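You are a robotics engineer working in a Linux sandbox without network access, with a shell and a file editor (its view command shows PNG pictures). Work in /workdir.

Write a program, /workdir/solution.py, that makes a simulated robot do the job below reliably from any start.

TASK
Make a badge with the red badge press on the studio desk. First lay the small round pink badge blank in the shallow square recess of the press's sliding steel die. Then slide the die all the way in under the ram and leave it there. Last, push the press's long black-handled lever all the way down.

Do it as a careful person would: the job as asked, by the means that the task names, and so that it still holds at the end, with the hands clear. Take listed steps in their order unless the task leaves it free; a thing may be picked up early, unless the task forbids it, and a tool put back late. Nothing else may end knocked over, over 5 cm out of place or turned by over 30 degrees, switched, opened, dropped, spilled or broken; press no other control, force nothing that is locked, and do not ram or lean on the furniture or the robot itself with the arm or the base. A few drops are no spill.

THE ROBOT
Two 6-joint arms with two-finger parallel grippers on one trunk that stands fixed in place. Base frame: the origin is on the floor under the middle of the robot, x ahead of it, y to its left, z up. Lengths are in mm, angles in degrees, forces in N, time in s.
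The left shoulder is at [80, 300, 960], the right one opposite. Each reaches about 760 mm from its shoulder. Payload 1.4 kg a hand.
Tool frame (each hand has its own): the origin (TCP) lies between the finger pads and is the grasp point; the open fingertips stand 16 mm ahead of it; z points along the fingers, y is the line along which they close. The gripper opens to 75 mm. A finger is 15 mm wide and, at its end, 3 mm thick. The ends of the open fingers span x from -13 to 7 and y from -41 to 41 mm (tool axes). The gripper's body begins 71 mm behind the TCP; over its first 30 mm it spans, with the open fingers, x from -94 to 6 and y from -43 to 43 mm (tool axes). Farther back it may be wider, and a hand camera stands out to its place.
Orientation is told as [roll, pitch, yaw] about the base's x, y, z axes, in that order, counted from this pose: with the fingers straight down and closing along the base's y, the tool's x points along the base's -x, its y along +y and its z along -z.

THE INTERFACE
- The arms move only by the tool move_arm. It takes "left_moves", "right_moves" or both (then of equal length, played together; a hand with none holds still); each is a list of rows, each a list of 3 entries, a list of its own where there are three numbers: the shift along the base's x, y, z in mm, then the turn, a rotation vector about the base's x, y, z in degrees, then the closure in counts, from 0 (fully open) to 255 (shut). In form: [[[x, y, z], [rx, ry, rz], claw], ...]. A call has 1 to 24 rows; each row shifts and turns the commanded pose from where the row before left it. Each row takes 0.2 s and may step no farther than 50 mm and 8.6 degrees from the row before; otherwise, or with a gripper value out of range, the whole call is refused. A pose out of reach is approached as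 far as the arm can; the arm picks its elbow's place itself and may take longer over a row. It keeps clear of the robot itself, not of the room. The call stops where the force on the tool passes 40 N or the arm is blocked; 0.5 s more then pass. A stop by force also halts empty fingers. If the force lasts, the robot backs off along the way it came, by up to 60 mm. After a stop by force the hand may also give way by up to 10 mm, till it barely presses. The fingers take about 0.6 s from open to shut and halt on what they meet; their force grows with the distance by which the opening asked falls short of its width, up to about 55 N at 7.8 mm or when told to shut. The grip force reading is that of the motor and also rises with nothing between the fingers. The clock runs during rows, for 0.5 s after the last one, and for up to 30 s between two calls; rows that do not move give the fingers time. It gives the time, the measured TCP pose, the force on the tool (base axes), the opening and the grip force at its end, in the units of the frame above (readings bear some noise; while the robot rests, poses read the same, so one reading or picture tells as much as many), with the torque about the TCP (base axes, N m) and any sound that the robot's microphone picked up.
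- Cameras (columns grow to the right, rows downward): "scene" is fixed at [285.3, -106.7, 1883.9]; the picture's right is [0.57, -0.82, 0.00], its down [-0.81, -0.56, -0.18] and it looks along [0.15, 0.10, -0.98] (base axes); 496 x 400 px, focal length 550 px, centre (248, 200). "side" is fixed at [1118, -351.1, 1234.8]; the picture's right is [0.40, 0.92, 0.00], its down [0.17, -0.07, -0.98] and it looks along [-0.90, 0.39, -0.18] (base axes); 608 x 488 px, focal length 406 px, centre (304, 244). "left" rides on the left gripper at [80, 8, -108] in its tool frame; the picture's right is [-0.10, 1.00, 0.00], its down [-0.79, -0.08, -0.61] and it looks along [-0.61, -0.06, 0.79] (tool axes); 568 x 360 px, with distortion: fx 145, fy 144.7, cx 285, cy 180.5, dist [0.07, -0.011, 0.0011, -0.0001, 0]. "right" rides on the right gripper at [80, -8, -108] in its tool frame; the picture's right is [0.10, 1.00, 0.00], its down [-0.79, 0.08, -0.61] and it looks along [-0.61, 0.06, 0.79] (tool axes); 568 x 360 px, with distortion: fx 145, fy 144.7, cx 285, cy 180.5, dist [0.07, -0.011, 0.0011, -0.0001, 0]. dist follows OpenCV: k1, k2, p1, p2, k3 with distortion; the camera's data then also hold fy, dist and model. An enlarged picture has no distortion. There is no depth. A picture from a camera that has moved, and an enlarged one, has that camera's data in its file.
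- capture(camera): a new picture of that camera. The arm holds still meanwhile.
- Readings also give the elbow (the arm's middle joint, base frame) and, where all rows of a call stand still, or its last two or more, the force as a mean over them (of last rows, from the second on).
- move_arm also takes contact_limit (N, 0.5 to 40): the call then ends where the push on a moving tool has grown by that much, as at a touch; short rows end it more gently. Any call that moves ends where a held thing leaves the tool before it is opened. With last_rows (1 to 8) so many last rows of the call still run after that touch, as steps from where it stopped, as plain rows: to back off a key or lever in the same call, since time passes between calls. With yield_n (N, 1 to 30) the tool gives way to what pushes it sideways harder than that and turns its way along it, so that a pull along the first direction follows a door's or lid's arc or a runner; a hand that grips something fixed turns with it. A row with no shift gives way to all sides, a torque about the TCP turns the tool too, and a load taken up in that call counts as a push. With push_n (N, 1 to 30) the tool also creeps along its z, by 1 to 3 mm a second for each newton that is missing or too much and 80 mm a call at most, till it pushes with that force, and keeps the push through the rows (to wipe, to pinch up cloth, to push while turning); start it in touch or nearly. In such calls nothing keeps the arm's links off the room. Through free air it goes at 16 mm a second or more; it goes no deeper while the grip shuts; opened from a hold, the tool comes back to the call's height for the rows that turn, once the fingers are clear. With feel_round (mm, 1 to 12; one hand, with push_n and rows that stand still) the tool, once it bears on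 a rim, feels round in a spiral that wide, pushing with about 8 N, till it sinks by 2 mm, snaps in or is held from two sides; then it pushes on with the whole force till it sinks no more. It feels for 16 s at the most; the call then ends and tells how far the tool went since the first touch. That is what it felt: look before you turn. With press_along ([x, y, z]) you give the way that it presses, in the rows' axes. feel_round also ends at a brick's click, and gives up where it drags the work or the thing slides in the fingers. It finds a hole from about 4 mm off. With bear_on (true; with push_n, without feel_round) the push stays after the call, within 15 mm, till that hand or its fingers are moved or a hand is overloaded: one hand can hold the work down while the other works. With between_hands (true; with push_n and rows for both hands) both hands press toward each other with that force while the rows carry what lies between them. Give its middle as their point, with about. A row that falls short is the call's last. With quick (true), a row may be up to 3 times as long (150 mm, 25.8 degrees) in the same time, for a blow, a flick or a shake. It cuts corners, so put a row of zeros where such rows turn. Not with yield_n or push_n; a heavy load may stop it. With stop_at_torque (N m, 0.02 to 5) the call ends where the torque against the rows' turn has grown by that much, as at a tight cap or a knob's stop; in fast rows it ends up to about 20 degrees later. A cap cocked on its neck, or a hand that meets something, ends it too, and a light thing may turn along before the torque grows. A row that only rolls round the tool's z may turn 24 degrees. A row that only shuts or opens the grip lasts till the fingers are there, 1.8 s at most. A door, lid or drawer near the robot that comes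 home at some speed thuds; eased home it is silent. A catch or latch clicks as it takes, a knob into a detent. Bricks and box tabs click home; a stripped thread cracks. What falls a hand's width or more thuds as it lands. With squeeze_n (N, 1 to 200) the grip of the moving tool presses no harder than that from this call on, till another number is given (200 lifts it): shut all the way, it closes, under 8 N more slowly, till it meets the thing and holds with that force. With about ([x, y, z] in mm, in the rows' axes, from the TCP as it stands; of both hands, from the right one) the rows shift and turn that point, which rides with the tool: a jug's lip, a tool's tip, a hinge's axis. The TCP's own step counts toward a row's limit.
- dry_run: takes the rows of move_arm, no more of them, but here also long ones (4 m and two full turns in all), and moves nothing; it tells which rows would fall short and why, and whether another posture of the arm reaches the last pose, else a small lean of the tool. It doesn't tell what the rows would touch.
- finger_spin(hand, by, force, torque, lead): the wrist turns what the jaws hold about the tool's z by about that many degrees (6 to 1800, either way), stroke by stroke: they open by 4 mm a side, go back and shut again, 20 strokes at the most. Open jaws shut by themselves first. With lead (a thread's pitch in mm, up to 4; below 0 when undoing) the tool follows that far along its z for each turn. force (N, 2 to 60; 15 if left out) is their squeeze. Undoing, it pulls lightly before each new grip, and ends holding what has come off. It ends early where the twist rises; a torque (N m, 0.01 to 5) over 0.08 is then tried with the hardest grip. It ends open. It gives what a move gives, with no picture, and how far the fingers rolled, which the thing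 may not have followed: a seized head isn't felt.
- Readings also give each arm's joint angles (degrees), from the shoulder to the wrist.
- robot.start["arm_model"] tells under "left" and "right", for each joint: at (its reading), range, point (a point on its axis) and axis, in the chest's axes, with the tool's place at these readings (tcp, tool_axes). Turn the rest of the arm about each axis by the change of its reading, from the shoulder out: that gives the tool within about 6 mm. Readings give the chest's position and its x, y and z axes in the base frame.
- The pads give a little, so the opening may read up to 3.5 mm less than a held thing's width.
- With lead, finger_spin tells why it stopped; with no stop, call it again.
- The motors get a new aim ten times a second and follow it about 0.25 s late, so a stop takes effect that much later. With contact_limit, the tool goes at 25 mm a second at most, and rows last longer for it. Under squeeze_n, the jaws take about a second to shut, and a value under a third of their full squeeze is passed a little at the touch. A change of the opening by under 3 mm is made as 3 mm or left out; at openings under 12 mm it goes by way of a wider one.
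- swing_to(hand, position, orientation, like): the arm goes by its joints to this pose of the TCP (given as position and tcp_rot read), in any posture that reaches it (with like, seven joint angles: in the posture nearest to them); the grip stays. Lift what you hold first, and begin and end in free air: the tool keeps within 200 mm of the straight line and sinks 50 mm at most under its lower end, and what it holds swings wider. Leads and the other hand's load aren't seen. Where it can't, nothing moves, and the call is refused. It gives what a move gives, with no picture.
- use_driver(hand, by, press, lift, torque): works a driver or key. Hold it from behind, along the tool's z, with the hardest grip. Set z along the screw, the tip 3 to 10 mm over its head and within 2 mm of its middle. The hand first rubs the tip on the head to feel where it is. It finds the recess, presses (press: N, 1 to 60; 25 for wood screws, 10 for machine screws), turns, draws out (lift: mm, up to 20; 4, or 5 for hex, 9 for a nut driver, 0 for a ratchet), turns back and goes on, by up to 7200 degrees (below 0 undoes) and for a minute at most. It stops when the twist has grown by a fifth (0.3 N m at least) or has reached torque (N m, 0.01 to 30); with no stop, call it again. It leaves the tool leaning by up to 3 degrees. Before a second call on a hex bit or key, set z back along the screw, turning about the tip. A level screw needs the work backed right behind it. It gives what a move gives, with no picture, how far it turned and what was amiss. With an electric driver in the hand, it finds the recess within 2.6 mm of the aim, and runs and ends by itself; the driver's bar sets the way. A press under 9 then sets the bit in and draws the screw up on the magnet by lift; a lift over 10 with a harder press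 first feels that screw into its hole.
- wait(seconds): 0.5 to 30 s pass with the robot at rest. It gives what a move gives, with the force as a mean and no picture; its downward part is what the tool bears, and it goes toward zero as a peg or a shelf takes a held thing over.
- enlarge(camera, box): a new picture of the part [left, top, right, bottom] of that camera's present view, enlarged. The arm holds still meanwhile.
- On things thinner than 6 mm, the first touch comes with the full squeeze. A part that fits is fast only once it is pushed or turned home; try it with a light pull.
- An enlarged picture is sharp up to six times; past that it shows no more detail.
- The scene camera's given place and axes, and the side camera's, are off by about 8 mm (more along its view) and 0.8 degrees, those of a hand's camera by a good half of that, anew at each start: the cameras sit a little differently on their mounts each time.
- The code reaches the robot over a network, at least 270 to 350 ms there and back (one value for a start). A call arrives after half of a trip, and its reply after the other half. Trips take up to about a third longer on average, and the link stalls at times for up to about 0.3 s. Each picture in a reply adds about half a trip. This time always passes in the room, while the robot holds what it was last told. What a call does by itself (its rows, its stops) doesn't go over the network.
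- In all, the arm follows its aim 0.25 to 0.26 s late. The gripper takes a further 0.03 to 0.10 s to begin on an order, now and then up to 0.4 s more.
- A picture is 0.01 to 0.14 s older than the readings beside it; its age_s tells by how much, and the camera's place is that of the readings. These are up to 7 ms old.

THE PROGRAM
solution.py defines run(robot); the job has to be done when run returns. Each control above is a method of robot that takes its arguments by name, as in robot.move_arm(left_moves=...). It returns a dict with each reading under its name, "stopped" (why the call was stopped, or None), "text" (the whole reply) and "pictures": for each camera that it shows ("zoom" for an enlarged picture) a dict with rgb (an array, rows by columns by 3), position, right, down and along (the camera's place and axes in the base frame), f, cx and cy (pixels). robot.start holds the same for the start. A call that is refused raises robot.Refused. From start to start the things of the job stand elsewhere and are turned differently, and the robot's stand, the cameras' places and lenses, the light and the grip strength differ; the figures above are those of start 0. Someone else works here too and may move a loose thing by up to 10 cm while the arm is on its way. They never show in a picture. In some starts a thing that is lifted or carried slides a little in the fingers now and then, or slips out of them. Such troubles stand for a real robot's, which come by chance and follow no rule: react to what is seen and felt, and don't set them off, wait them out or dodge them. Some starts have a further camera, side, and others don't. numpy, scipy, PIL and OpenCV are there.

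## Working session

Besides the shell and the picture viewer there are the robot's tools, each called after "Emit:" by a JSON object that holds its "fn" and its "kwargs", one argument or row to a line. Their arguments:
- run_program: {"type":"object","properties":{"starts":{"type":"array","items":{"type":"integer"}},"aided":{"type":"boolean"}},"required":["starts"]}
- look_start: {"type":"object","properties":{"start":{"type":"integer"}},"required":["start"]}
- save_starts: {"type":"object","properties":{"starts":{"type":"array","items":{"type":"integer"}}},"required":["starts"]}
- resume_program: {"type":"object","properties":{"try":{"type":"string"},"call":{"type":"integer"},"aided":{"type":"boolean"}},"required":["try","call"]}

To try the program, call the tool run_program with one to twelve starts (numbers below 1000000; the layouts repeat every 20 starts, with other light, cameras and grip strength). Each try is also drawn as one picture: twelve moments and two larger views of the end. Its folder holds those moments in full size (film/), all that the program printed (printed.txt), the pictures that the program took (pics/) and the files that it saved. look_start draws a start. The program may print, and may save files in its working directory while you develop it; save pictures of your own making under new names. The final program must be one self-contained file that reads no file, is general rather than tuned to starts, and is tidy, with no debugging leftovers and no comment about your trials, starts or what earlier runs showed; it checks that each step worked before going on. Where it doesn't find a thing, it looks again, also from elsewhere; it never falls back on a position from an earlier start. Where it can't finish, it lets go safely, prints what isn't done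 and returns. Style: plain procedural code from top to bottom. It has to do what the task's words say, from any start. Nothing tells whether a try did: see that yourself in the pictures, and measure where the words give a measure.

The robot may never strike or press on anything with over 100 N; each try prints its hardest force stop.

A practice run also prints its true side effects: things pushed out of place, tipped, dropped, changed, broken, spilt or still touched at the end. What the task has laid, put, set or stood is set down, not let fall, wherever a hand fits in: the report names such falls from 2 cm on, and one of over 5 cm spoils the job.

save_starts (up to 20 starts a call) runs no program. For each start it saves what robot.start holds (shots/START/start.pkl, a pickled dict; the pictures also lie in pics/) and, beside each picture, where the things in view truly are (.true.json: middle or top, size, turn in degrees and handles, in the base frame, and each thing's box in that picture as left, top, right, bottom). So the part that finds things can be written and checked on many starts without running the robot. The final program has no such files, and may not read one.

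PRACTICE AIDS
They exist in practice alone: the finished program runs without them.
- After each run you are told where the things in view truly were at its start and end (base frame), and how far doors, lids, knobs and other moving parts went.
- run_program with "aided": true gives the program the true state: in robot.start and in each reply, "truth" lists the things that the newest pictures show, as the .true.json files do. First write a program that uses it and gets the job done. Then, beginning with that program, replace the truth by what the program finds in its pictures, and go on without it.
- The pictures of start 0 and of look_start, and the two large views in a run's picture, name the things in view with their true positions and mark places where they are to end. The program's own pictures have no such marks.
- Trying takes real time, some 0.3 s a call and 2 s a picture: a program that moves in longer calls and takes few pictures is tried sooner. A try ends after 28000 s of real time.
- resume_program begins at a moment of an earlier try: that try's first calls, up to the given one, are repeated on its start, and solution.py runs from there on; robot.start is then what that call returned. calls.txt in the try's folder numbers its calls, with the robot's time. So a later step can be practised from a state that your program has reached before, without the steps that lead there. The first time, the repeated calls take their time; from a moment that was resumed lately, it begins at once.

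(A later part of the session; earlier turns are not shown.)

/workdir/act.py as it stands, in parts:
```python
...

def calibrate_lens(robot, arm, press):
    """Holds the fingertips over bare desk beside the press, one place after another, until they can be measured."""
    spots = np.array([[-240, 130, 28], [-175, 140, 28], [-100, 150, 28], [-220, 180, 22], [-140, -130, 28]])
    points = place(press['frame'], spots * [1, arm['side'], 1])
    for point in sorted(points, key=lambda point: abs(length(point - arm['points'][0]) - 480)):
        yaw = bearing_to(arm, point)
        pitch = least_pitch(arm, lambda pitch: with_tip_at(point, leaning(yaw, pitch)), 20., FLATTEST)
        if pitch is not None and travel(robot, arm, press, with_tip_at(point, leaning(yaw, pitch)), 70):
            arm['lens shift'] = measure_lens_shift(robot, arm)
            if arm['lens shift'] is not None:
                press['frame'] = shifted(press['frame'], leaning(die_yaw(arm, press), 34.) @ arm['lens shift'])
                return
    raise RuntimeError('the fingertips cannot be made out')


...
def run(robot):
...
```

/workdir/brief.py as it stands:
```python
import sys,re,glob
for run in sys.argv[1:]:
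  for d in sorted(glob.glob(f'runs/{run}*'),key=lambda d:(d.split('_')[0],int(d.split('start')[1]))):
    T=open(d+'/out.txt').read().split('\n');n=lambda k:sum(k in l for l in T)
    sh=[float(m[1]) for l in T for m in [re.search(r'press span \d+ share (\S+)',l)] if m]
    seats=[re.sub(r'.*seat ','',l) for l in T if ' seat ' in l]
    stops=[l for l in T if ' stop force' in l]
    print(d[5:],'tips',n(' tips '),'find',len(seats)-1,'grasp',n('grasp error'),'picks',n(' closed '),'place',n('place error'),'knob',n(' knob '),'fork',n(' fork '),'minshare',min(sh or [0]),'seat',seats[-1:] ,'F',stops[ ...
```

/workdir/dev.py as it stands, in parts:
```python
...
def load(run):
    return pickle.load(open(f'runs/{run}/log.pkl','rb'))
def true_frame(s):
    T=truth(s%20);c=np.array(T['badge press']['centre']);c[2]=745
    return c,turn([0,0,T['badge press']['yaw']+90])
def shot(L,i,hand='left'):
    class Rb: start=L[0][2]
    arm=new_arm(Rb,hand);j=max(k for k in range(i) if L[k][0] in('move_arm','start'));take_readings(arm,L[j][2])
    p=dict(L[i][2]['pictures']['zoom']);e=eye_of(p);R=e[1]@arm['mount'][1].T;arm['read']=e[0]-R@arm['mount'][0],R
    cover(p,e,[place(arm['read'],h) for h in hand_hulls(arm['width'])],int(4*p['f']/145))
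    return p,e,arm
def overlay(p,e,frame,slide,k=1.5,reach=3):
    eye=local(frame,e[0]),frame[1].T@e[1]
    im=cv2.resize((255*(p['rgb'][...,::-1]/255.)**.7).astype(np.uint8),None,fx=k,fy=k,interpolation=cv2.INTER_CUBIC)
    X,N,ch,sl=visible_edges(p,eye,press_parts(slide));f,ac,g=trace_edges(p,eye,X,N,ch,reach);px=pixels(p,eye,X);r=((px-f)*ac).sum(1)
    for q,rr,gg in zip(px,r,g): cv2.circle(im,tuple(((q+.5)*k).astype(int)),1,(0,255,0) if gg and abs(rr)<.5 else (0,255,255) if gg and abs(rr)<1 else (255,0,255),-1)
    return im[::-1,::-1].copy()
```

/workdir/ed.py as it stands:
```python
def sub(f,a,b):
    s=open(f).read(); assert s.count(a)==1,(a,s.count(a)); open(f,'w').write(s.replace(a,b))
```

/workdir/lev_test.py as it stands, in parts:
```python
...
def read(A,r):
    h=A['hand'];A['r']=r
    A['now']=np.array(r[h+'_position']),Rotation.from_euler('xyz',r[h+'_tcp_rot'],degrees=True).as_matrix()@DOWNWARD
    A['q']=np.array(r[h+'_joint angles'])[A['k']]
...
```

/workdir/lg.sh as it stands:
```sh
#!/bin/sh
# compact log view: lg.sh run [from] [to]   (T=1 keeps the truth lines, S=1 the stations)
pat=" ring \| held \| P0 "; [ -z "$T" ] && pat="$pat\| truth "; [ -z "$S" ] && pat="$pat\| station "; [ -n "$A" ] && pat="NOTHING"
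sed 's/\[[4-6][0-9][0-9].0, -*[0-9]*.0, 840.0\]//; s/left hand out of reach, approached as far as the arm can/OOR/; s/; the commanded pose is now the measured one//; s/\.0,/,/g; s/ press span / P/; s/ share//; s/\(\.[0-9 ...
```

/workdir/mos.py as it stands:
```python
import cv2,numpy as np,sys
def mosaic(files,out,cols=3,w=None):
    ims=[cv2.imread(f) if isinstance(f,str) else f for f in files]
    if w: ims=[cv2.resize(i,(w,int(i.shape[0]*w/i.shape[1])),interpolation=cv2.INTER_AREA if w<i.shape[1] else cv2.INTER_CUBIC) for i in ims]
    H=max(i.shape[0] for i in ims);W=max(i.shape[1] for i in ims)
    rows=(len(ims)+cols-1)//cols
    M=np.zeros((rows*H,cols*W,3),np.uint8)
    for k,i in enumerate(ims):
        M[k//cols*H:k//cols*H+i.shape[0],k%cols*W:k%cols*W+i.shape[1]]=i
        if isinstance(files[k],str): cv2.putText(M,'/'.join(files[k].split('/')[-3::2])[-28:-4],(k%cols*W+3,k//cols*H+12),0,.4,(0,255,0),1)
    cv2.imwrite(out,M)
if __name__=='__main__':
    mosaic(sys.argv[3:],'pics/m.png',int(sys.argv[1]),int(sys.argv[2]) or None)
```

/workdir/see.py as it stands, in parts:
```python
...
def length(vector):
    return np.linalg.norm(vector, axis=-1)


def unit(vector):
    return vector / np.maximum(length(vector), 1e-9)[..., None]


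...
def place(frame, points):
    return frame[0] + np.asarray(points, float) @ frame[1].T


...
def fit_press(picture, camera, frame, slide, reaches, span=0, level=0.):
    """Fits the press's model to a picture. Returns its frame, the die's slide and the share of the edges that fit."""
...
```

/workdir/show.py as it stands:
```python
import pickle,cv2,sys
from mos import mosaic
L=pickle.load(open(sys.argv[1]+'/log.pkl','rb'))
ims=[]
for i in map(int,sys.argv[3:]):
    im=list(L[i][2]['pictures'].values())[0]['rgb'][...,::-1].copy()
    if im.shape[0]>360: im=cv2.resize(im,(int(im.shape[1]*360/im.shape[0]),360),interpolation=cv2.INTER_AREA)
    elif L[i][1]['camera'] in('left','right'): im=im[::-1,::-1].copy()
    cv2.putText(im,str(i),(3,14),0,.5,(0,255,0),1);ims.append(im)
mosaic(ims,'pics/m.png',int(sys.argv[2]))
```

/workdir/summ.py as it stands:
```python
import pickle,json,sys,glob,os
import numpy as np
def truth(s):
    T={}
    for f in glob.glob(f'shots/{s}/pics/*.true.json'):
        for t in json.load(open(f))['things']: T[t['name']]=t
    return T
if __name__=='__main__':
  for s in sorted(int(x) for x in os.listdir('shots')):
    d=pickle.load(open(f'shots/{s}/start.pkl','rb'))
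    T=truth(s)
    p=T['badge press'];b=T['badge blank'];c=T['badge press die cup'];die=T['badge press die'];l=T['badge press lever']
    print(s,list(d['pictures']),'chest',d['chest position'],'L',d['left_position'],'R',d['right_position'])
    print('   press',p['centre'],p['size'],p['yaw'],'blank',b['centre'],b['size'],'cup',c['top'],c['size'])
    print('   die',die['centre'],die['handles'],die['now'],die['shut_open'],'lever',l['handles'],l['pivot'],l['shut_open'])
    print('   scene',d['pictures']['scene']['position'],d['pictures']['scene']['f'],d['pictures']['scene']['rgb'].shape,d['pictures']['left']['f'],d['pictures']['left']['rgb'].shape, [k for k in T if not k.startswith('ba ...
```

Emit:
{"fn": "run_program", "kwargs": {
  "starts": [9,13,14,15,16,17,18,19],
  "aided": true
}}

```text
start 9: the program ran to its end; ended at 161 s after 102 calls; force stops 0; side effects: none; picture: runs/025_start9/film.png
truly, at the start (base frame, mm): badge blank middle [508.0, 69.0, 747.0], turned -28.0 degrees; badge press die cup top [502.0, -148.0, 782.0], turned -135.0 degrees; badge press die middle [499.0, -145.0, 774.0], slid to 0.0 (shut 0.0, open 115.0); badge press lever middle [558.0, -204.0, 1084.0], turned to -0.0 degrees (shut 0.0, open 55.0); plectrum middle [354.0, -197.0, 746.0], turned -135.0 degrees; badge press ram middle [583.0, -230.0, 845.0], slid to 0.0 (shut 0.0, open 29.0); badge press middle [559.0, -205.0, 840.0], turned -135.0 degrees; keyboard pitch wheel middle [752.0, -127.0, 804.0], turned to -0.0 degrees (shut -40.0, open 40.0); keyboard modulation wheel middle [767.0, -141.0, 804.0], turned to -0.0 degrees (shut -40.0, open 40.0); near monitor speaker middle [799.0, 209.0, 960.0], turned -14.0 degrees; c two key middle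 [784.0, -164.0, 798.0], slid to -0.0 (shut 0.0, open 9.0); d two key middle [796.0, -187.0, 798.0], slid to -0.0 (shut 0.0, open 9.0); speaker wedge middle [793.0, 183.0, 781.0], turned -14.0 degrees; e two key middle [819.0, -199.0, 798.0], slid to -0.0 (shut 0.0, open 9.0)
truly, at the end (base frame, mm): badge blank middle [585.0, -230.0, 784.0], turned -67.0 degrees; badge press die cup top [583.0, -230.0, 782.0], turned -135.0 degrees; badge press die middle [580.0, -227.0, 774.0], slid to 115.0 (shut 0.0, open 115.0); badge press lever middle [558.0, -204.0, 1084.0], turned to -0.0 degrees (shut 0.0, open 55.0); badge press ram middle [583.0, -230.0, 845.0], slid to 0.0 (shut 0.0, open 29.0); badge press middle [559.0, -205.0, 840.0], turned -135.0 degrees; plectrum middle [354.0, -197.0, 746.0], turned -135.0 degrees; keyboard pitch wheel middle [752.0, -127.0, 804.0], turned to -0.0 degrees (shut -40.0, open 40.0); keyboard modulation wheel middle [767.0, -141.0, 804.0], turned to -0.0 degrees (shut -40.0, open 40.0); c two key middle [784.0, -164.0, 798.0], slid to -0.0 (shut 0.0, open 9.0); d two key middle [796.0, -187.0, 798.0], slid to -0.0 (shut 0.0, open 9.0)
truly, parts that move: badge press die slides from 0 (shut) to 115 (open) mm: 0 at the start, 0 to 115 on the way, 115 at the end; badge press lever turns from 0 (shut) to 55 (open) degrees: -0 at the start, -0 to 51.2 on the way, -0 at the end; badge press ram slides from 0 (shut) to 29 (open) mm: 0 at the start, 0 to 27 on the way, 0 at the end; keyboard pitch wheel turns from -40 (shut) to 40 (open) degrees: -0 at the start, -0 to -0 on the way, -0 at the end; keyboard modulation wheel turns from -40 (shut) to 40 (open) degrees: -0 at the start, -0 to -0 on the way, -0 at the end; c two key slides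 from 0 (shut) to 9 (open) mm: -0 at the start, -0 to -0 on the way, -0 at the end; d two key slides from 0 (shut) to 9 (open) mm: -0 at the start, -0 to -0 on the way, -0 at the end; e two key slides from 0 (shut) to 9 (open) mm: -0 at the start, -0 to -0 on the way, -0 at the end
Done: the blank lies in the recess, the die is in and the lever has been all the way down.

start 13: the program ran to its end; ended at 172 s after 110 calls; force stops 0; side effects: none; picture: runs/025_start13/film.png
truly, at the start (base frame, mm): badge blank middle [573.0, 112.0, 747.0], turned -20.0 degrees; badge press die cup top [502.0, -78.0, 782.0], turned -135.0 degrees; badge press die middle [499.0, -75.0, 774.0], slid to 0.0 (shut 0.0, open 115.0); badge press lever middle [558.0, -133.0, 1084.0], turned to -0.0 degrees (shut 0.0, open 55.0); plectrum middle [354.0, -126.0, 746.0], turned -135.0 degrees; badge press ram middle [583.0, -159.0, 845.0], slid to 0.0 (shut 0.0, open 29.0); badge press middle [559.0, -134.0, 840.0], turned -135.0 degrees; near monitor speaker middle [799.0, 279.0, 960.0], turned -14.0 degrees; speaker wedge middle [793.0, 254.0, 781.0], turned -14.0 degrees; space bar middle [768.0, -474.0, 764.0], slid to -0.0 (shut 0.0, open 2.0); keyboard pitch wheel middle [752.0, -56.0, 804.0], turned to -0.0 degrees (shut -40.0, open 40.0); keyboard modulation wheel middle [767.0, -71.0, 804.0], turned to -0.0 degrees (shut -40.0, open 40.0); c two key middle [784.0, -93.0, 798.0], slid to -0.0 (shut 0.0, open 9.0); d two key middle [796.0, -116.0, 798.0], slid to -0.0 (shut 0.0, open 9.0)
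truly, at the end (base frame, mm): badge blank middle [584.0, -160.0, 784.0], turned -74.0 degrees; badge press die cup top [583.0, -159.0, 782.0], turned -135.0 degrees; badge press die middle [580.0, -156.0, 774.0], slid to 115.0 (shut 0.0, open 115.0); badge press lever middle [558.0, -134.0, 1084.0], turned to -0.0 degrees (shut 0.0, open 55.0); badge press ram middle [583.0, -159.0, 845.0], slid to 0.0 (shut 0.0, open 29.0); badge press middle [559.0, -134.0, 840.0], turned -135.0 degrees; plectrum middle [354.0, -126.0, 746.0], turned -135.0 degrees; keyboard pitch wheel middle [752.0, -56.0, 804.0], turned to -0.0 degrees (shut -40.0, open 40.0); keyboard modulation wheel middle [767.0, -71.0, 804.0], turned to -0.0 degrees (shut -40.0, open 40.0)
truly, parts that move: badge press die slides from 0 (shut) to 115 (open) mm: 0 at the start, 0 to 115 on the way, 115 at the end; badge press lever turns from 0 (shut) to 55 (open) degrees: -0 at the start, -0 to 51.2 on the way, -0 at the end; badge press ram slides from 0 (shut) to 29 (open) mm: 0 at the start, 0 to 27 on the way, 0 at the end; space bar slides from 0 (shut) to 2 (open) mm: -0 at the start, -0 to -0 on the way, -0 at the end; keyboard pitch wheel turns from -40 (shut) to 40 (open) degrees: -0 at the start, -0 to -0 on the way, -0 at the end; keyboard modulation wheel turns from -40 (shut) to 40 (open) degrees: -0 at the start, -0 to -0 on the way, -0 at the end; c two key slides from 0 (shut) to 9 (open) mm: -0 at the start, -0 to -0 on the way, -0 at the end; d two key slides from 0 (shut) to 9 (open) mm: -0 at the start, -0 to -0 on the way, -0 at the end
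Done: the blank lies in the recess, the die is in and the lever has been all the way down.

start 14: the program ran to its end; ended at 161 s after 100 calls; force stops 0; side effects: none; picture: runs/025_start14/film.png
truly, at the start (base frame, mm): badge blank middle [438.0, 146.0, 747.0], turned 114.0 degrees; badge press die cup top [467.0, -42.0, 782.0], turned -135.0 degrees; badge press die middle [463.0, -39.0, 774.0], slid to 0.0 (shut 0.0, open 115.0); badge press lever middle [522.0, -98.0, 1084.0], turned to -0.0 degrees (shut 0.0, open 55.0); badge press ram middle [548.0, -124.0, 845.0], slid to 0.0 (shut 0.0, open 29.0); badge press middle [523.0, -99.0, 840.0], turned -135.0 degrees; plectrum middle [319.0, -91.0, 746.0], turned -135.0 degrees; near monitor speaker middle [764.0, 315.0, 960.0], turned -14.0 degrees; speaker wedge middle [757.0, 289.0, 781.0], turned -14.0 degrees; keyboard pitch wheel middle [716.0, -21.0, 804.0], turned to -0.0 degrees (shut -40.0, open 40.0); d two key middle [761.0, -81.0, 798.0], slid to -0.0 (shut 0.0, open 9.0); keyboard modulation wheel middle [731.0, -35.0, 804.0], turned to -0.0 degrees (shut -40.0, open 40.0); c two key middle [748.0, -58.0, 798.0], slid to -0.0 (shut 0.0, open 9.0); e two key middle [784.0, -93.0, 798.0], slid to -0.0 (shut 0.0, open 9.0)
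truly, at the end (base frame, mm): badge blank middle [549.0, -125.0, 784.0], turned 62.0 degrees; badge press die cup top [548.0, -124.0, 782.0], turned -135.0 degrees; badge press die middle [545.0, -121.0, 774.0], slid to 115.0 (shut 0.0, open 115.0); badge press lever middle [522.0, -98.0, 1084.0], turned to -0.0 degrees (shut 0.0, open 55.0); badge press ram middle [548.0, -124.0, 845.0], slid to 0.0 (shut 0.0, open 29.0); badge press middle [523.0, -99.0, 840.0], turned -135.0 degrees; plectrum middle [319.0, -91.0, 746.0], turned -135.0 degrees; keyboard pitch wheel middle [716.0, -21.0, 804.0], turned to -0.0 degrees (shut -40.0, open 40.0)
truly, parts that move: badge press die slides from 0 (shut) to 115 (open) mm: 0 at the start, 0 to 115 on the way, 115 at the end; badge press lever turns from 0 (shut) to 55 (open) degrees: -0 at the start, -0 to 51.2 on the way, -0 at the end; badge press ram slides from 0 (shut) to 29 (open) mm: 0 at the start, 0 to 27 on the way, 0 at the end; keyboard pitch wheel turns from -40 (shut) to 40 (open) degrees: -0 at the start, -0 to -0 on the way, -0 at the end; d two key slides from 0 (shut) to 9 (open) mm: -0 at the start, -0 to -0 on the way, -0 at the end; keyboard modulation wheel turns from -40 (shut) to 40 (open) degrees: -0 at the start, -0 to -0 on the way, -0 at the end; c two key slides from 0 (shut) to 9 (open) mm: -0 at the start, -0 to -0 on the way, -0 at the end; e two key slides from 0 (shut) to 9 (open) mm: -0 at the start, -0 to -0 on the way, -0 at the end
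Done: the blank lies in the recess, the die is in and the lever has been all the way down.

start 15: the program ran to its end; ended at 152 s after 92 calls; force stops 0; side effects: none; picture: runs/025_start15/film.png
truly, at the start (base frame, mm): badge blank middle [623.0, 152.0, 747.0], turned -138.0 degrees; badge press die cup top [573.0, -78.0, 782.0], turned -135.0 degrees; badge press die middle [570.0, -75.0, 774.0], slid to 0.0 (shut 0.0, open 115.0); badge press lever middle [628.0, -133.0, 1084.0], turned to -0.0 degrees (shut 0.0, open 55.0); plectrum middle [425.0, -126.0, 746.0], turned -135.0 degrees; badge press ram middle [654.0, -159.0, 845.0], slid to 0.0 (shut 0.0, open 29.0); badge press middle [629.0, -134.0, 840.0], turned -135.0 degrees
truly, at the end (base frame, mm): badge blank middle [654.0, -160.0, 784.0], turned 171.0 degrees; badge press die cup top [654.0, -159.0, 782.0], turned -135.0 degrees; badge press die middle [651.0, -156.0, 774.0], slid to 115.0 (shut 0.0, open 115.0); badge press lever middle [629.0, -134.0, 1084.0], turned to -0.0 degrees (shut 0.0, open 55.0); badge press ram middle [654.0, -159.0, 845.0], slid to 0.0 (shut 0.0, open 29.0); badge press middle [629.0, -134.0, 840.0], turned -135.0 degrees; plectrum middle [425.0, -126.0, 746.0], turned -135.0 degrees; keyboard pitch wheel middle [822.0, -56.0, 804.0], turned to -0.0 degrees (shut -40.0, open 40.0); keyboard modulation wheel middle [837.0, -71.0, 804.0], turned to -0.0 degrees (shut -40.0, open 40.0); c two key middle [855.0, -93.0, 798.0], slid to -0.0 (shut 0.0, open 9.0)
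truly, parts that move: badge press die slides from 0 (shut) to 115 (open) mm: 0 at the start, 0 to 115 on the way, 115 at the end; badge press lever turns from 0 (shut) to 55 (open) degrees: -0 at the start, -0 to 51.2 on the way, -0 at the end; badge press ram slides from 0 (shut) to 29 (open) mm: 0 at the start, 0 to 27 on the way, 0 at the end; keyboard pitch wheel turns from -40 (shut) to 40 (open) degrees: -0 at the start, -0 to -0 on the way, -0 at the end; keyboard modulation wheel turns from -40 (shut) to 40 (open) degrees: -0 at the start, -0 to -0 on the way, -0 at the end; c two key slides from 0 (shut) to 9 (open) mm: -0 at the start, -0 to -0 on the way, -0 at the end; d two key slides from 0 (shut) to 9 (open) mm: -0 at the start, -0 to -0 on the way, -0 at the end; c sharp two key slides from 0 (shut) to 9 (open) mm: -0 at the start, -0 to -0 on the way, -0 at the end
Done: the blank lies in the recess, the die is in and the lever has been all the way down.

start 16: the program ran to its end; ended at 160 s after 102 calls; force stops 0; side effects: none; picture: runs/025_start16/film.png
truly, at the start (base frame, mm): badge blank middle [545.0, 176.0, 747.0], turned 4.0 degrees; badge press die cup top [502.0, -78.0, 782.0], turned -135.0 degrees; badge press die middle [499.0, -75.0, 774.0], slid to 0.0 (shut 0.0, open 115.0); badge press lever middle [558.0, -133.0, 1084.0], turned to -0.0 degrees (shut 0.0, open 55.0); plectrum middle [354.0, -126.0, 746.0], turned -135.0 degrees; badge press ram middle [583.0, -159.0, 845.0], slid to 0.0 (shut 0.0, open 29.0); badge press middle [559.0, -134.0, 840.0], turned -135.0 degrees; near monitor speaker middle [799.0, 279.0, 960.0], turned -14.0 degrees; speaker wedge middle [793.0, 254.0, 781.0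], turned -14.0 degrees; keyboard pitch wheel middle [752.0, -56.0, 804.0], turned to -0.0 degrees (shut -40.0, open 40.0); keyboard modulation wheel middle [767.0, -71.0, 804.0], turned to -0.0 degrees (shut -40.0, open 40.0); c two key middle [784.0, -93.0, 798.0], slid to -0.0 (shut 0.0, open 9.0); d two key middle [796.0, -116.0, 798.0], slid to -0.0 (shut 0.0, open 9.0)
truly, at the end (base frame, mm): badge blank middle [584.0, -159.0, 784.0], turned -51.0 degrees; badge press die cup top [583.0, -159.0, 782.0], turned -135.0 degrees; badge press die middle [580.0, -156.0, 774.0], slid to 115.0 (shut 0.0, open 115.0); badge press lever middle [558.0, -134.0, 1084.0], turned to -0.0 degrees (shut 0.0, open 55.0); badge press ram middle [583.0, -159.0, 845.0], slid to 0.0 (shut 0.0, open 29.0); badge press middle [559.0, -134.0, 840.0], turned -135.0 degrees; plectrum middle [354.0, -126.0, 746.0], turned -135.0 degrees; keyboard pitch wheel middle [752.0, -56.0, 804.0], turned to -0.0 degrees (shut -40.0, open 40.0); keyboard modulation wheel middle [767.0, -71.0, 804.0], turned to -0.0 degrees (shut -40.0, open 40.0); c two key middle [784.0, -93.0, 798.0], slid to -0.0 (shut 0.0, open 9.0)
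truly, parts that move: badge press die slides from 0 (shut) to 115 (open) mm: 0 at the start, 0 to 115 on the way, 115 at the end; badge press lever turns from 0 (shut) to 55 (open) degrees: -0 at the start, -0 to 51.2 on the way, -0 at the end; badge press ram slides from 0 (shut) to 29 (open) mm: 0 at the start, 0 to 27 on the way, 0 at the end; keyboard pitch wheel turns from -40 (shut) to 40 (open) degrees: -0 at the start, -0 to -0 on the way, -0 at the end; keyboard modulation wheel turns from -40 (shut) to 40 (open) degrees: -0 at the start, -0 to -0 on the way, -0 at the end; c two key slides from 0 (shut) to 9 (open) mm: -0 at the start, -0 to -0 on the way, -0 at the end; d two key slides from 0 (shut) to 9 (open) mm: -0 at the start, -0 to -0 on the way, -0 at the end; c sharp two key slides from 0 (shut) to 9 (open) mm: -0 at the start, -0 to -0 on the way, -0 at the end
Done: the blank lies in the recess, the die is in and the lever has been all the way down.

start 17: the program ran to its end; ended at 185 s after 117 calls; force stops 0; side effects: none; picture: runs/025_start17/film.png
truly, at the start (base frame, mm): badge blank middle [605.0, 119.0, 747.0], turned -177.0 degrees; badge press die cup top [573.0, -78.0, 782.0], turned -135.0 degrees; badge press die middle [570.0, -75.0, 774.0], slid to 0.0 (shut 0.0, open 115.0); badge press lever middle [628.0, -133.0, 1084.0], turned to -0.0 degrees (shut 0.0, open 55.0); plectrum middle [425.0, -126.0, 746.0], turned -135.0 degrees; badge press ram middle [654.0, -159.0, 845.0], slid to 0.0 (shut 0.0, open 29.0); badge press middle [629.0, -134.0, 840.0], turned -135.0 degrees
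truly, at the end (base frame, mm): badge blank middle [655.0, -159.0, 784.0], turned 138.0 degrees; badge press die cup top [654.0, -159.0, 782.0], turned -135.0 degrees; badge press die middle [651.0, -156.0, 774.0], slid to 115.0 (shut 0.0, open 115.0); badge press lever middle [629.0, -134.0, 1084.0], turned to -0.0 degrees (shut 0.0, open 55.0); badge press ram middle [654.0, -159.0, 845.0], slid to 0.0 (shut 0.0, open 29.0); badge press middle [629.0, -134.0, 840.0], turned -135.0 degrees; plectrum middle [425.0, -126.0, 746.0], turned -135.0 degrees; keyboard pitch wheel middle [822.0, -56.0, 804.0], turned to -0.0 degrees (shut -40.0, open 40.0); keyboard modulation wheel middle [837.0, -71.0, 804.0], turned to -0.0 degrees (shut -40.0, open 40.0); c two key middle [855.0, -93.0, 798.0], slid to -0.0 (shut 0.0, open 9.0)
truly, parts that move: badge press die slides from 0 (shut) to 115 (open) mm: 0 at the start, 0 to 115 on the way, 115 at the end; badge press lever turns from 0 (shut) to 55 (open) degrees: -0 at the start, -0 to 51.2 on the way, -0 at the end; badge press ram slides from 0 (shut) to 29 (open) mm: 0 at the start, 0 to 27 on the way, 0 at the end; keyboard pitch wheel turns from -40 (shut) to 40 (open) degrees: -0 at the start, -0 to -0 on the way, -0 at the end; keyboard modulation wheel turns from -40 (shut) to 40 (open) degrees: -0 at the start, -0 to -0 on the way, -0 at the end; c two key slides from 0 (shut) to 9 (open) mm: -0 at the start, -0 to -0 on the way, -0 at the end; d two key slides from 0 (shut) to 9 (open) mm: -0 at the start, -0 to -0 on the way, -0 at the end; c sharp two key slides from 0 (shut) to 9 (open) mm: -0 at the start, -0 to -0 on the way, -0 at the end
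Done: the blank lies in the recess, the die is in and the lever has been all the way down.

start 18: the program ran to its end; ended at 171 s after 114 calls; force stops 0; side effects: none; picture: runs/025_start18/film.png
truly, at the start (base frame, mm): badge blank middle [591.0, 123.0, 747.0], turned -124.0 degrees; badge press die cup top [573.0, -78.0, 782.0], turned -135.0 degrees; badge press die middle [570.0, -75.0, 774.0], slid to 0.0 (shut 0.0, open 115.0); badge press lever middle [628.0, -133.0, 1084.0], turned to -0.0 degrees (shut 0.0, open 55.0); plectrum middle [425.0, -126.0, 746.0], turned -135.0 degrees; badge press ram middle [654.0, -159.0, 845.0], slid to 0.0 (shut 0.0, open 29.0); badge press middle [629.0, -134.0, 840.0], turned -135.0 degrees
truly, at the end (base frame, mm): badge blank middle [655.0, -159.0, 784.0], turned -170.0 degrees; badge press die cup top [654.0, -159.0, 782.0], turned -135.0 degrees; badge press die middle [651.0, -156.0, 774.0], slid to 115.0 (shut 0.0, open 115.0); badge press lever middle [629.0, -134.0, 1084.0], turned to -0.0 degrees (shut 0.0, open 55.0); badge press ram middle [654.0, -159.0, 845.0], slid to 0.0 (shut 0.0, open 29.0); badge press middle [629.0, -134.0, 840.0], turned -135.0 degrees; plectrum middle [425.0, -126.0, 746.0], turned -135.0 degrees; keyboard pitch wheel middle [822.0, -56.0, 804.0], turned to -0.0 degrees (shut -40.0, open 40.0); keyboard modulation wheel middle [837.0, -71.0, 804.0], turned to -0.0 degrees (shut -40.0, open 40.0); c two key middle [855.0, -93.0, 798.0], slid to -0.0 (shut 0.0, open 9.0)
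truly, parts that move: badge press die slides from 0 (shut) to 115 (open) mm: 0 at the start, 0 to 115 on the way, 115 at the end; badge press lever turns from 0 (shut) to 55 (open) degrees: -0 at the start, -0 to 51.2 on the way, -0 at the end; badge press ram slides from 0 (shut) to 29 (open) mm: 0 at the start, 0 to 27 on the way, 0 at the end; keyboard pitch wheel turns from -40 (shut) to 40 (open) degrees: -0 at the start, -0 to -0 on the way, -0 at the end; keyboard modulation wheel turns from -40 (shut) to 40 (open) degrees: -0 at the start, -0 to -0 on the way, -0 at the end; c two key slides from 0 (shut) to 9 (open) mm: -0 at the start, -0 to -0 on the way, -0 at the end; d two key slides from 0 (shut) to 9 (open) mm: -0 at the start, -0 to -0 on the way, -0 at the end; c sharp two key slides from 0 (shut) to 9 (open) mm: -0 at the start, -0 to -0 on the way, -0 at the end
Done: the blank lies in the recess, the die is in and the lever has been all the way down.

start 19: the program ran to its end; ended at 134 s after 85 calls; force stops 0; side effects: none; picture: runs/025_start19/film.png
truly, at the start (base frame, mm): badge blank middle [491.0, 123.0, 747.0], turned 142.0 degrees; badge press die cup top [467.0, -42.0, 782.0], turned -135.0 degrees; badge press die middle [463.0, -39.0, 774.0], slid to 0.0 (shut 0.0, open 115.0); badge press lever middle [522.0, -98.0, 1084.0], turned to -0.0 degrees (shut 0.0, open 55.0); badge press ram middle [548.0, -124.0, 845.0], slid to 0.0 (shut 0.0, open 29.0); badge press middle [523.0, -99.0, 840.0], turned -135.0 degrees; plectrum middle [319.0, -91.0, 746.0], turned -135.0 degrees; near monitor speaker middle [764.0, 315.0, 960.0], turned -14.0 degrees; speaker wedge middle [757.0, 289.0, 781.0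], turned -14.0 degrees; space bar middle [732.0, -439.0, 764.0], slid to -0.0 (shut 0.0, open 2.0); keyboard pitch wheel middle [716.0, -21.0, 804.0], turned to -0.0 degrees (shut -40.0, open 40.0); d two key middle [761.0, -81.0, 798.0], slid to -0.0 (shut 0.0, open 9.0); keyboard modulation wheel middle [731.0, -35.0, 804.0], turned to -0.0 degrees (shut -40.0, open 40.0); c two key middle [748.0, -58.0, 798.0], slid to -0.0 (shut 0.0, open 9.0); e two key middle [784.0, -93.0, 798.0], slid to -0.0 (shut 0.0, open 9.0); f two key middle [798.0, -108.0, 798.0], slid to -0.0 (shut 0.0, open 9.0)
truly, at the end (base frame, mm): badge blank middle [548.0, -123.0, 784.0], turned 100.0 degrees; badge press die cup top [548.0, -124.0, 782.0], turned -135.0 degrees; badge press die middle [545.0, -121.0, 774.0], slid to 115.0 (shut 0.0, open 115.0); badge press lever middle [522.0, -98.0, 1084.0], turned to -0.0 degrees (shut 0.0, open 55.0); badge press ram middle [548.0, -124.0, 845.0], slid to 0.0 (shut 0.0, open 29.0); badge press middle [523.0, -99.0, 840.0], turned -135.0 degrees; plectrum middle [319.0, -91.0, 746.0], turned -135.0 degrees; keyboard pitch wheel middle [716.0, -21.0, 804.0], turned to -0.0 degrees (shut -40.0, open 40.0); keyboard modulation wheel middle [731.0, -35.0, 804.0], turned to -0.0 degrees (shut -40.0, open 40.0)
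truly, parts that move: badge press die slides from 0 (shut) to 115 (open) mm: 0 at the start, 0 to 115 on the way, 115 at the end; badge press lever turns from 0 (shut) to 55 (open) degrees: -0 at the start, -0 to 51.2 on the way, -0 at the end; badge press ram slides from 0 (shut) to 29 (open) mm: 0 at the start, 0 to 27 on the way, 0 at the end; space bar slides from 0 (shut) to 2 (open) mm: -0 at the start, -0 to -0 on the way, -0 at the end; keyboard pitch wheel turns from -40 (shut) to 40 (open) degrees: -0 at the start, -0 to -0 on the way, -0 at the end; d two key slides from 0 (shut) to 9 (open) mm: -0 at the start, -0 to -0 on the way, -0 at the end; keyboard modulation wheel turns from -40 (shut) to 40 (open) degrees: -0 at the start, -0 to -0 on the way, -0 at the end; c two key slides from 0 (shut) to 9 (open) mm: -0 at the start, -0 to -0 on the way, -0 at the end
Done: the blank lies in the recess, the die is in and the lever has been all the way down.
```

```bash
cd /workdir && python3 brief.py 025
```

```text
025_start9 tips 2 find 1 grasp 2 picks 1 place 6 knob 1 fork 1 minshare 0.4 seat ['[0.70 0.66 0.79] tilt 0.05'] F ['18.25', '-6.14']
025_start13 tips 1 find 2 grasp 2 picks 1 place 7 knob 1 fork 1 minshare 0.84 seat ['[0.56 0.44 0.82] tilt 0.10'] F ['18.36', '-0.36']
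025_start14 tips 1 find 2 grasp 2 picks 1 place 4 knob 1 fork 1 minshare 0.79 seat ['[0.60 0.05 0.74] tilt 0.07'] F ['18.73', '-2.89']
025_start15 tips 1 find 1 grasp 2 picks 1 place 4 knob 1 fork 1 minshare 0.86 seat ['[0.13 -0.32 0.72] tilt 0.07'] F ['18.31', '-8.23']
025_start16 tips 1 find 1 grasp 2 picks 1 place 8 knob 1 fork 1 minshare 0.76 seat ['[-0.50 0.21 0.71] tilt 0.16'] F ['17.05', '-8.80']
025_start17 tips 2 find 1 grasp 2 picks 1 place 10 knob 1 fork 1 minshare 0.69 seat ['[0.14 0.59 0.70] tilt 0.15'] F ['18.88', '-6.98']
025_start18 tips 4 find 1 grasp 2 picks 1 place 5 knob 1 fork 1 minshare 0.8 seat ['[0.38 0.87 0.76] tilt 0.09'] F ['18.00', '-4.25']
025_start19 tips 1 find 1 grasp 2 picks 1 place 3 knob 1 fork 1 minshare 0.82 seat ['[-0.81 0.32 0.83] tilt 0.06'] F ['18.32', '3.84']
```

```bash
cd /workdir && grep -h -E " tips | lens " runs/025_start{18,17,9}/out.txt runs/024_start2/out.txt | cut -c1-140; grep -B1 -A2 "share 0.4" runs/025_start9/out.txt | cut -c1-140; python3 - <<'E'
import re,subprocess
T=open('/workdir/runs/025_start18/out.txt').read()
idx=[int(m[1]) for m in re.finditer(r'#(\d+) tips',T)]
print(idx)
subprocess.run(['python3','show.py','runs/025_start18','4']+[str(i-2) for i in idx]+[str(i) for i in idx])
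import cv2
im=cv2.imread('pics/m.png');cv2.imwrite('pics/m.png',cv2.resize(im,None,fx=.6,fy=.6,interpolation=cv2.INTER_AREA))
E
```

```text
#14 tips False True
#20 tips False True
#27 tips True False
#34 tips True True
#34 lens [0.30 -2.21 2.75 0.14] res [0.72 -0.24 -0.80 0.37 -0.24 0.04 0.32 -0.18]
#14 tips False True
#20 tips True True
#20 lens [1.08 -2.37 -2.71 0.33] res [0.98 -0.33 -0.83 -0.50 -0.41 0.39 0.25 0.44]
#14 tips False False
#20 tips True True
#20 lens [-6.74 5.81 6.99 -0.19] res [0.16 -0.14 -0.71 -0.19 0.12 0.16 0.43 0.17]
#11 tips False False
#17 tips True False
#23 tips True True
#23 lens [-3.07 1.82 5.78 0.13] res [0.61 0.22 -0.84 -0.16 -0.15 -0.10 0.38 0.04]
#81 handle was [520.70 -206.37 1124.98]
#82 press span 0 share 0.40 slide 115.34 shift [0.37 0.82 -0.08] turn [-0.23 0.25 0.18]
#82 press span 10 share 0.40 slide 115.34 shift [0.37 0.82 -0.08] turn [-0.23 0.25 0.18]
#82 handle now [520.70 -206.37 1124.98]
#84 fork [6.79 -27.05 382.35] 19.10 pitch 92.25 elbow 47.50
[14, 20, 27, 34]
```

View /workdir/pics/m.png

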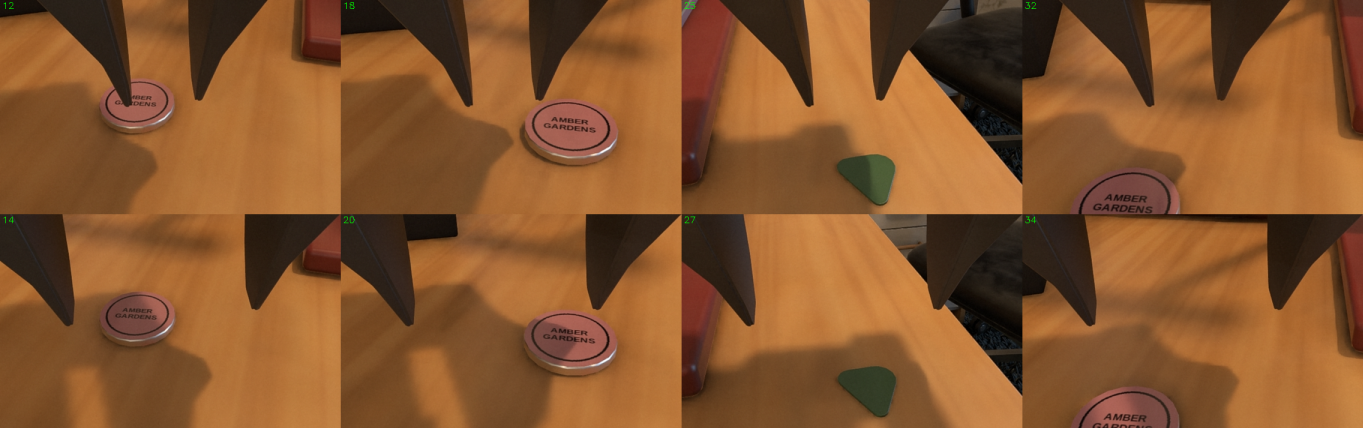

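```bash
cd /workdir && python3 - <<'E'
from dev import *
ims=[]
for run,idx in (('025_start9',(12,14)),('025_start17',(12,)),('024_start2',(9,11,17))):
    L=load(run)
    for i in idx: ims.append(cv2.resize(L[i][2]['pictures']['zoom']['rgb'][::-1,::-1,::-1].copy(),(380,240),interpolation=cv2.INTER_AREA))
L=load('025_start9');p,e,arm=shot(L,82);F=true_frame(9)
f,s,sh=fit_press(p,e,F,115.,(24,16,12,8,5,5,3,2),10);print(s,sh)
top=np.vstack([np.hstack(ims[:3]),np.hstack(ims[3:])]);o=overlay(p,e,f,s,1.3)
cv2.imwrite('pics/m.png',np.vstack([top,np.pad(o,((0,0),(0,top.shape[1]-o.shape[1]),(0,0)))]))
E
```

```text
115.3441015552764 0.4
```

View /workdir/pics/m.png

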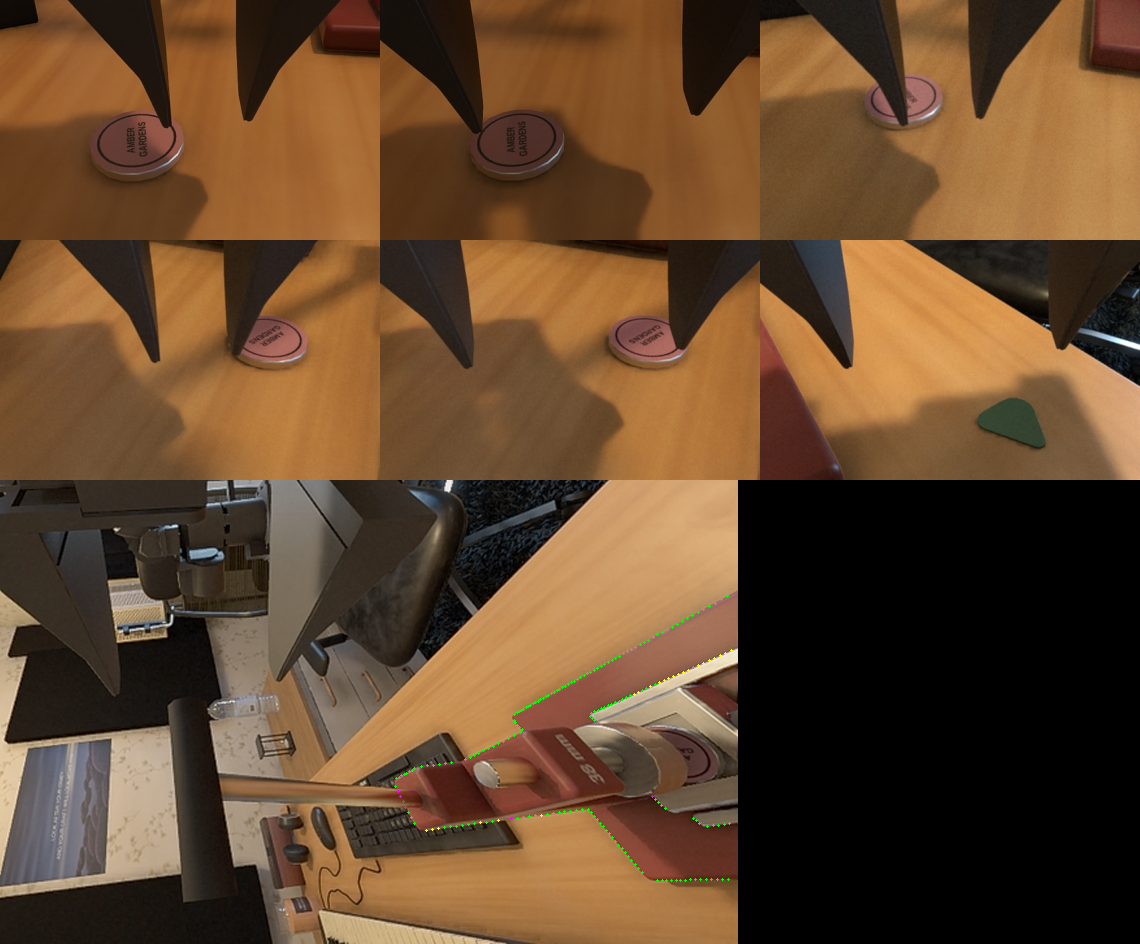

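```bash
cd /workdir && python3 - <<'E'
from ed import sub
sub('act.py','''def calibrate_lens(robot, arm, press):
    """Holds the fingertips over bare desk beside the press, one place after another, until they can be measured."""
    spots = np.array([[-240, 130, 28], [-175, 140, 28], [-100, 150, 28], [-220, 180, 22], [-140, -130, 28]])
    points = place(press['frame'], spots * [1, arm['side'], 1])
    for point in sorted(points, key=lambda point: abs(length(point - arm['points'][0]) - 480)):
''','''def calibrate_lens(robot, arm, press, blank):
    """Holds the fingertips over bare desk beside the press, one place after another, until they can be measured."""
    spots = np.array([[u, v * arm['side'], 28] for u in (-240, -205, -170, -135, -100) for v in (125, 160)]
                     + [[-170, -110 * arm['side'], 28]])
    points = place(press['frame'], spots)
    ranks = np.abs(length(points - arm['points'][0]) - 480)
    if blank is not None:
        backdrops = points + 40 * unit(points - arm['points'][0])
        ranks += 1000 * (length(backdrops - place(press['frame'], blank)) < 70)
    for point in points[np.argsort(ranks)]:
''')
sub('act.py',"calibrate_lens(robot, arm, press)\n","calibrate_lens(robot, arm, press, spot)\n")
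E
python3 - <<'E'
import re,glob,numpy as np
for d in sorted(glob.glob('/workdir/runs/02[345]*')+glob.glob('/workdir/runs/01[69]*')):
    H=np.array([[float(x) for x in (m[1]+' '+m[2]+' '+m[3]).split()] for m in re.finditer(r'held \[(.*?)\] \[(.*?)\] (\S+)',open(d+'/out.txt').read())])
    if len(H): print(d.split('/')[-1],H[0].round(1),'range',np.ptp(H[:,:3],axis=0).round(1))
E
```

```text
016_start11 [-3.1 -0.5 -3.1  0.4 -0.1 37.1] range [1.8 0.2 0.3]
016_start12 [-4.3 -0.  -0.3 -2.2  1.1 36.9] range [0.1 0.  0.1]
016_start2 [-3.  -0.  -2.8  0.1  0.  37. ] range [0.5 0.1 0.2]
016_start8 [ 5.   3.6 -2.2  0.6 -0.9 35.4] range [8.8 3.7 0.2]
019_start11 [-2.7 -0.5 -4.   1.1 -0.2 37.1] range [0.2 0.  0.3]
019_start12 [-2.2 -0.2 -3.3 -1.1  0.5 36.9] range [0.5 0.1 0.1]
019_start7 [-3.2 -0.1 -3.5  0.4 -0.1 37.5] range [0.1 0.  0.1]
019_start8 [-3.6 -0.1 -3.5 -0.2  0.2 37.5] range [0.1 0.  0.2]
023_start11 [-1.4 -0.6 -3.8  0.1  0.  36.7] range [0.8 0.  0.3]
023_start2 [-2.9  0.  -3.2  0.2  0.2 37. ] range [0.4 0.  0.1]
023_start8 [-3.   0.1 -3.3 -0.3  0.1 37.7] range [0.2 0.  0.2]
024_start1 [-3.5 -0.1 -2.7 -0.   0.3 37.2] range [0.  0.  0.1]
024_start2 [-2.8  0.  -2.5 -0.  -0.2 37. ] range [0.3 0.1 0.1]
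024_start3 [-2.6  0.1 -3.1 -0.2  0.2 37.1] range [1.1 0.  0.5]
024_start4 [-2.9 -0.  -3.  -0.2  0.3 36.8] range [0.1 0.  0.1]
025_start13 [-2.2 -0.4 -3.1 -0.8  0.2 37.8] range [0.2 0.  0.4]
025_start14 [-1.1  0.4 -3.8 -0.8  0.2 37. ] range [0.3 0.  0.5]
025_start15 [-3.2 -0.1 -3.  -0.6  0.2 37.6] range [0.1 0.  0.1]
025_start16 [-2.1 -0.2 -3.4 -0.  -0.  36.7] range [0.6 0.1 0.7]
025_start17 [-3.6 -0.3 -3.2  0.4  0.1 37.4] range [4.4 0.6 6.9]
025_start18 [-4.  -0.1 -3.2 -0.1  0.3 36.8] range [0.2 0.  0.3]
025_start19 [-4.1 -0.2 -2.6 -0.2  0.2 36.9] range [0. 0. 0.]
025_start9 [-2.   0.  -3.6 -0.2  0.2 37.1] range [1.4 0.2 0.3]
```

```bash
cd /workdir && A=1 T=1 ./lg.sh 025_start17 28 70 | grep -v " P0 \| ring " | cut -c1-110
```

```text
#28 grasp error [3.2 -3.7 7.2] slope 1.3 trail [0.0 0.0 0.0] elbow 83.80
#30 grasp error [-0.6 -1.0 -0.7] slope -0.0 trail [0.9 0.7 0.4] elbow 89.30
#31   truth 46.2 [605, 118, 747.0] 0 0.0 -0.0 
#31 closed 37.40
#32   truth 47.5 [601, 120, 747.0] 1 0.0 -0.0 
#33   truth 48.9 [603, 119, 763.0] 0 0.0 -0.0 
#34 held [-3.6 -0.3 -3.1] [0.3 0.0] 37.40
#35   truth 52.1 [607, -12, 819.0] 2 0.0 -0.0 
#36   truth 53.1 [605, -13, 803.0] 0 0.0 -0.0 
#37   truth 55.4 [574, -76, 805.0] 2 0.0 -0.0 
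#38 held [-3.8 -0.3 -2.9] [2.5 -3.4] 37.40
#39 place error [-1.1 2.0] gap 17.6 slope 0.7 elbow 46.50
#40   truth 59.8 [566, -86, 790.0] 2 0.0 -0.0 
#41 held [0.5 -0.9 -9.7] [0.4 -2.1] 37.40
#42 place error [-6.9 -8.2] gap 2.9 slope 0.0 elbow 46.70
#43   truth 64.7 [578, -83, 791.0] 0 0.0 -0.0 
#44 held [-3.7 -0.3 -2.9] [-0.3 0.4] 37.40
#45 place error [6.9 -0.1] gap 3.4 slope 0.2 elbow 46.20
#46   truth 68.9 [570, -78, 790.0] 1 0.0 -0.0 
#47 held [-3.6 -0.3 -3.1] [0.7 -1.0] 37.40
#48 place error [-1.8 -1.8] gap 2.3 slope -0.2 elbow 47.90
#49   truth 73.2 [572, -79, 792.0] 1 0.0 -0.0 
#50 held [-3.8 -0.3 -2.9] [0.4 -0.7] 37.40
#51 place error [0.4 -1.3] gap 3.5 slope -0.0 elbow 47.50
#52   truth 77.4 [572, -76, 787.0] 1 0.0 -0.0 
#53 held [-3.7 -0.3 -3.0] [0.6 -0.9] 37.40
#54 place error [-1.5 0.6] gap 0.1 slope -0.0 elbow 47.90
#55   truth 81.8 [573, -78, 789.0] 1 0.0 -0.0 
#56 held [-3.8 -0.3 -2.9] [0.3 -0.6] 37.40
#57 place error [0.7 -0.0] gap 2.1 slope 0.0 elbow 47.20
#58   truth 86.1 [575, -78, 792.0] 1 0.0 -0.0 
#59 held [-3.7 -0.3 -2.9] [0.1 -0.5] 37.40
#60 place error [1.1 1.3] gap 4.9 slope 0.1 elbow 47.10
#61   truth 90.3 [571, -78, 789.0] 1 0.0 -0.0 
#62 held [-3.7 -0.3 -2.9] [0.4 -0.7] 37.40
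#63 place error [-1.0 -0.9] gap 2.1 slope 0.0 elbow 48.30
#64   truth 94.6 [573, -79, 791.0] 1 0.0 -0.0 
#65 held [-3.8 -0.3 -2.8] [0.1 -0.6] 37.40
#66 place error [0.7 -0.1] gap 3.3 slope 0.2 elbow 47.80
#67   truth 97.0 [573, -78, 784.0] 0 0.0 -0.0 
```

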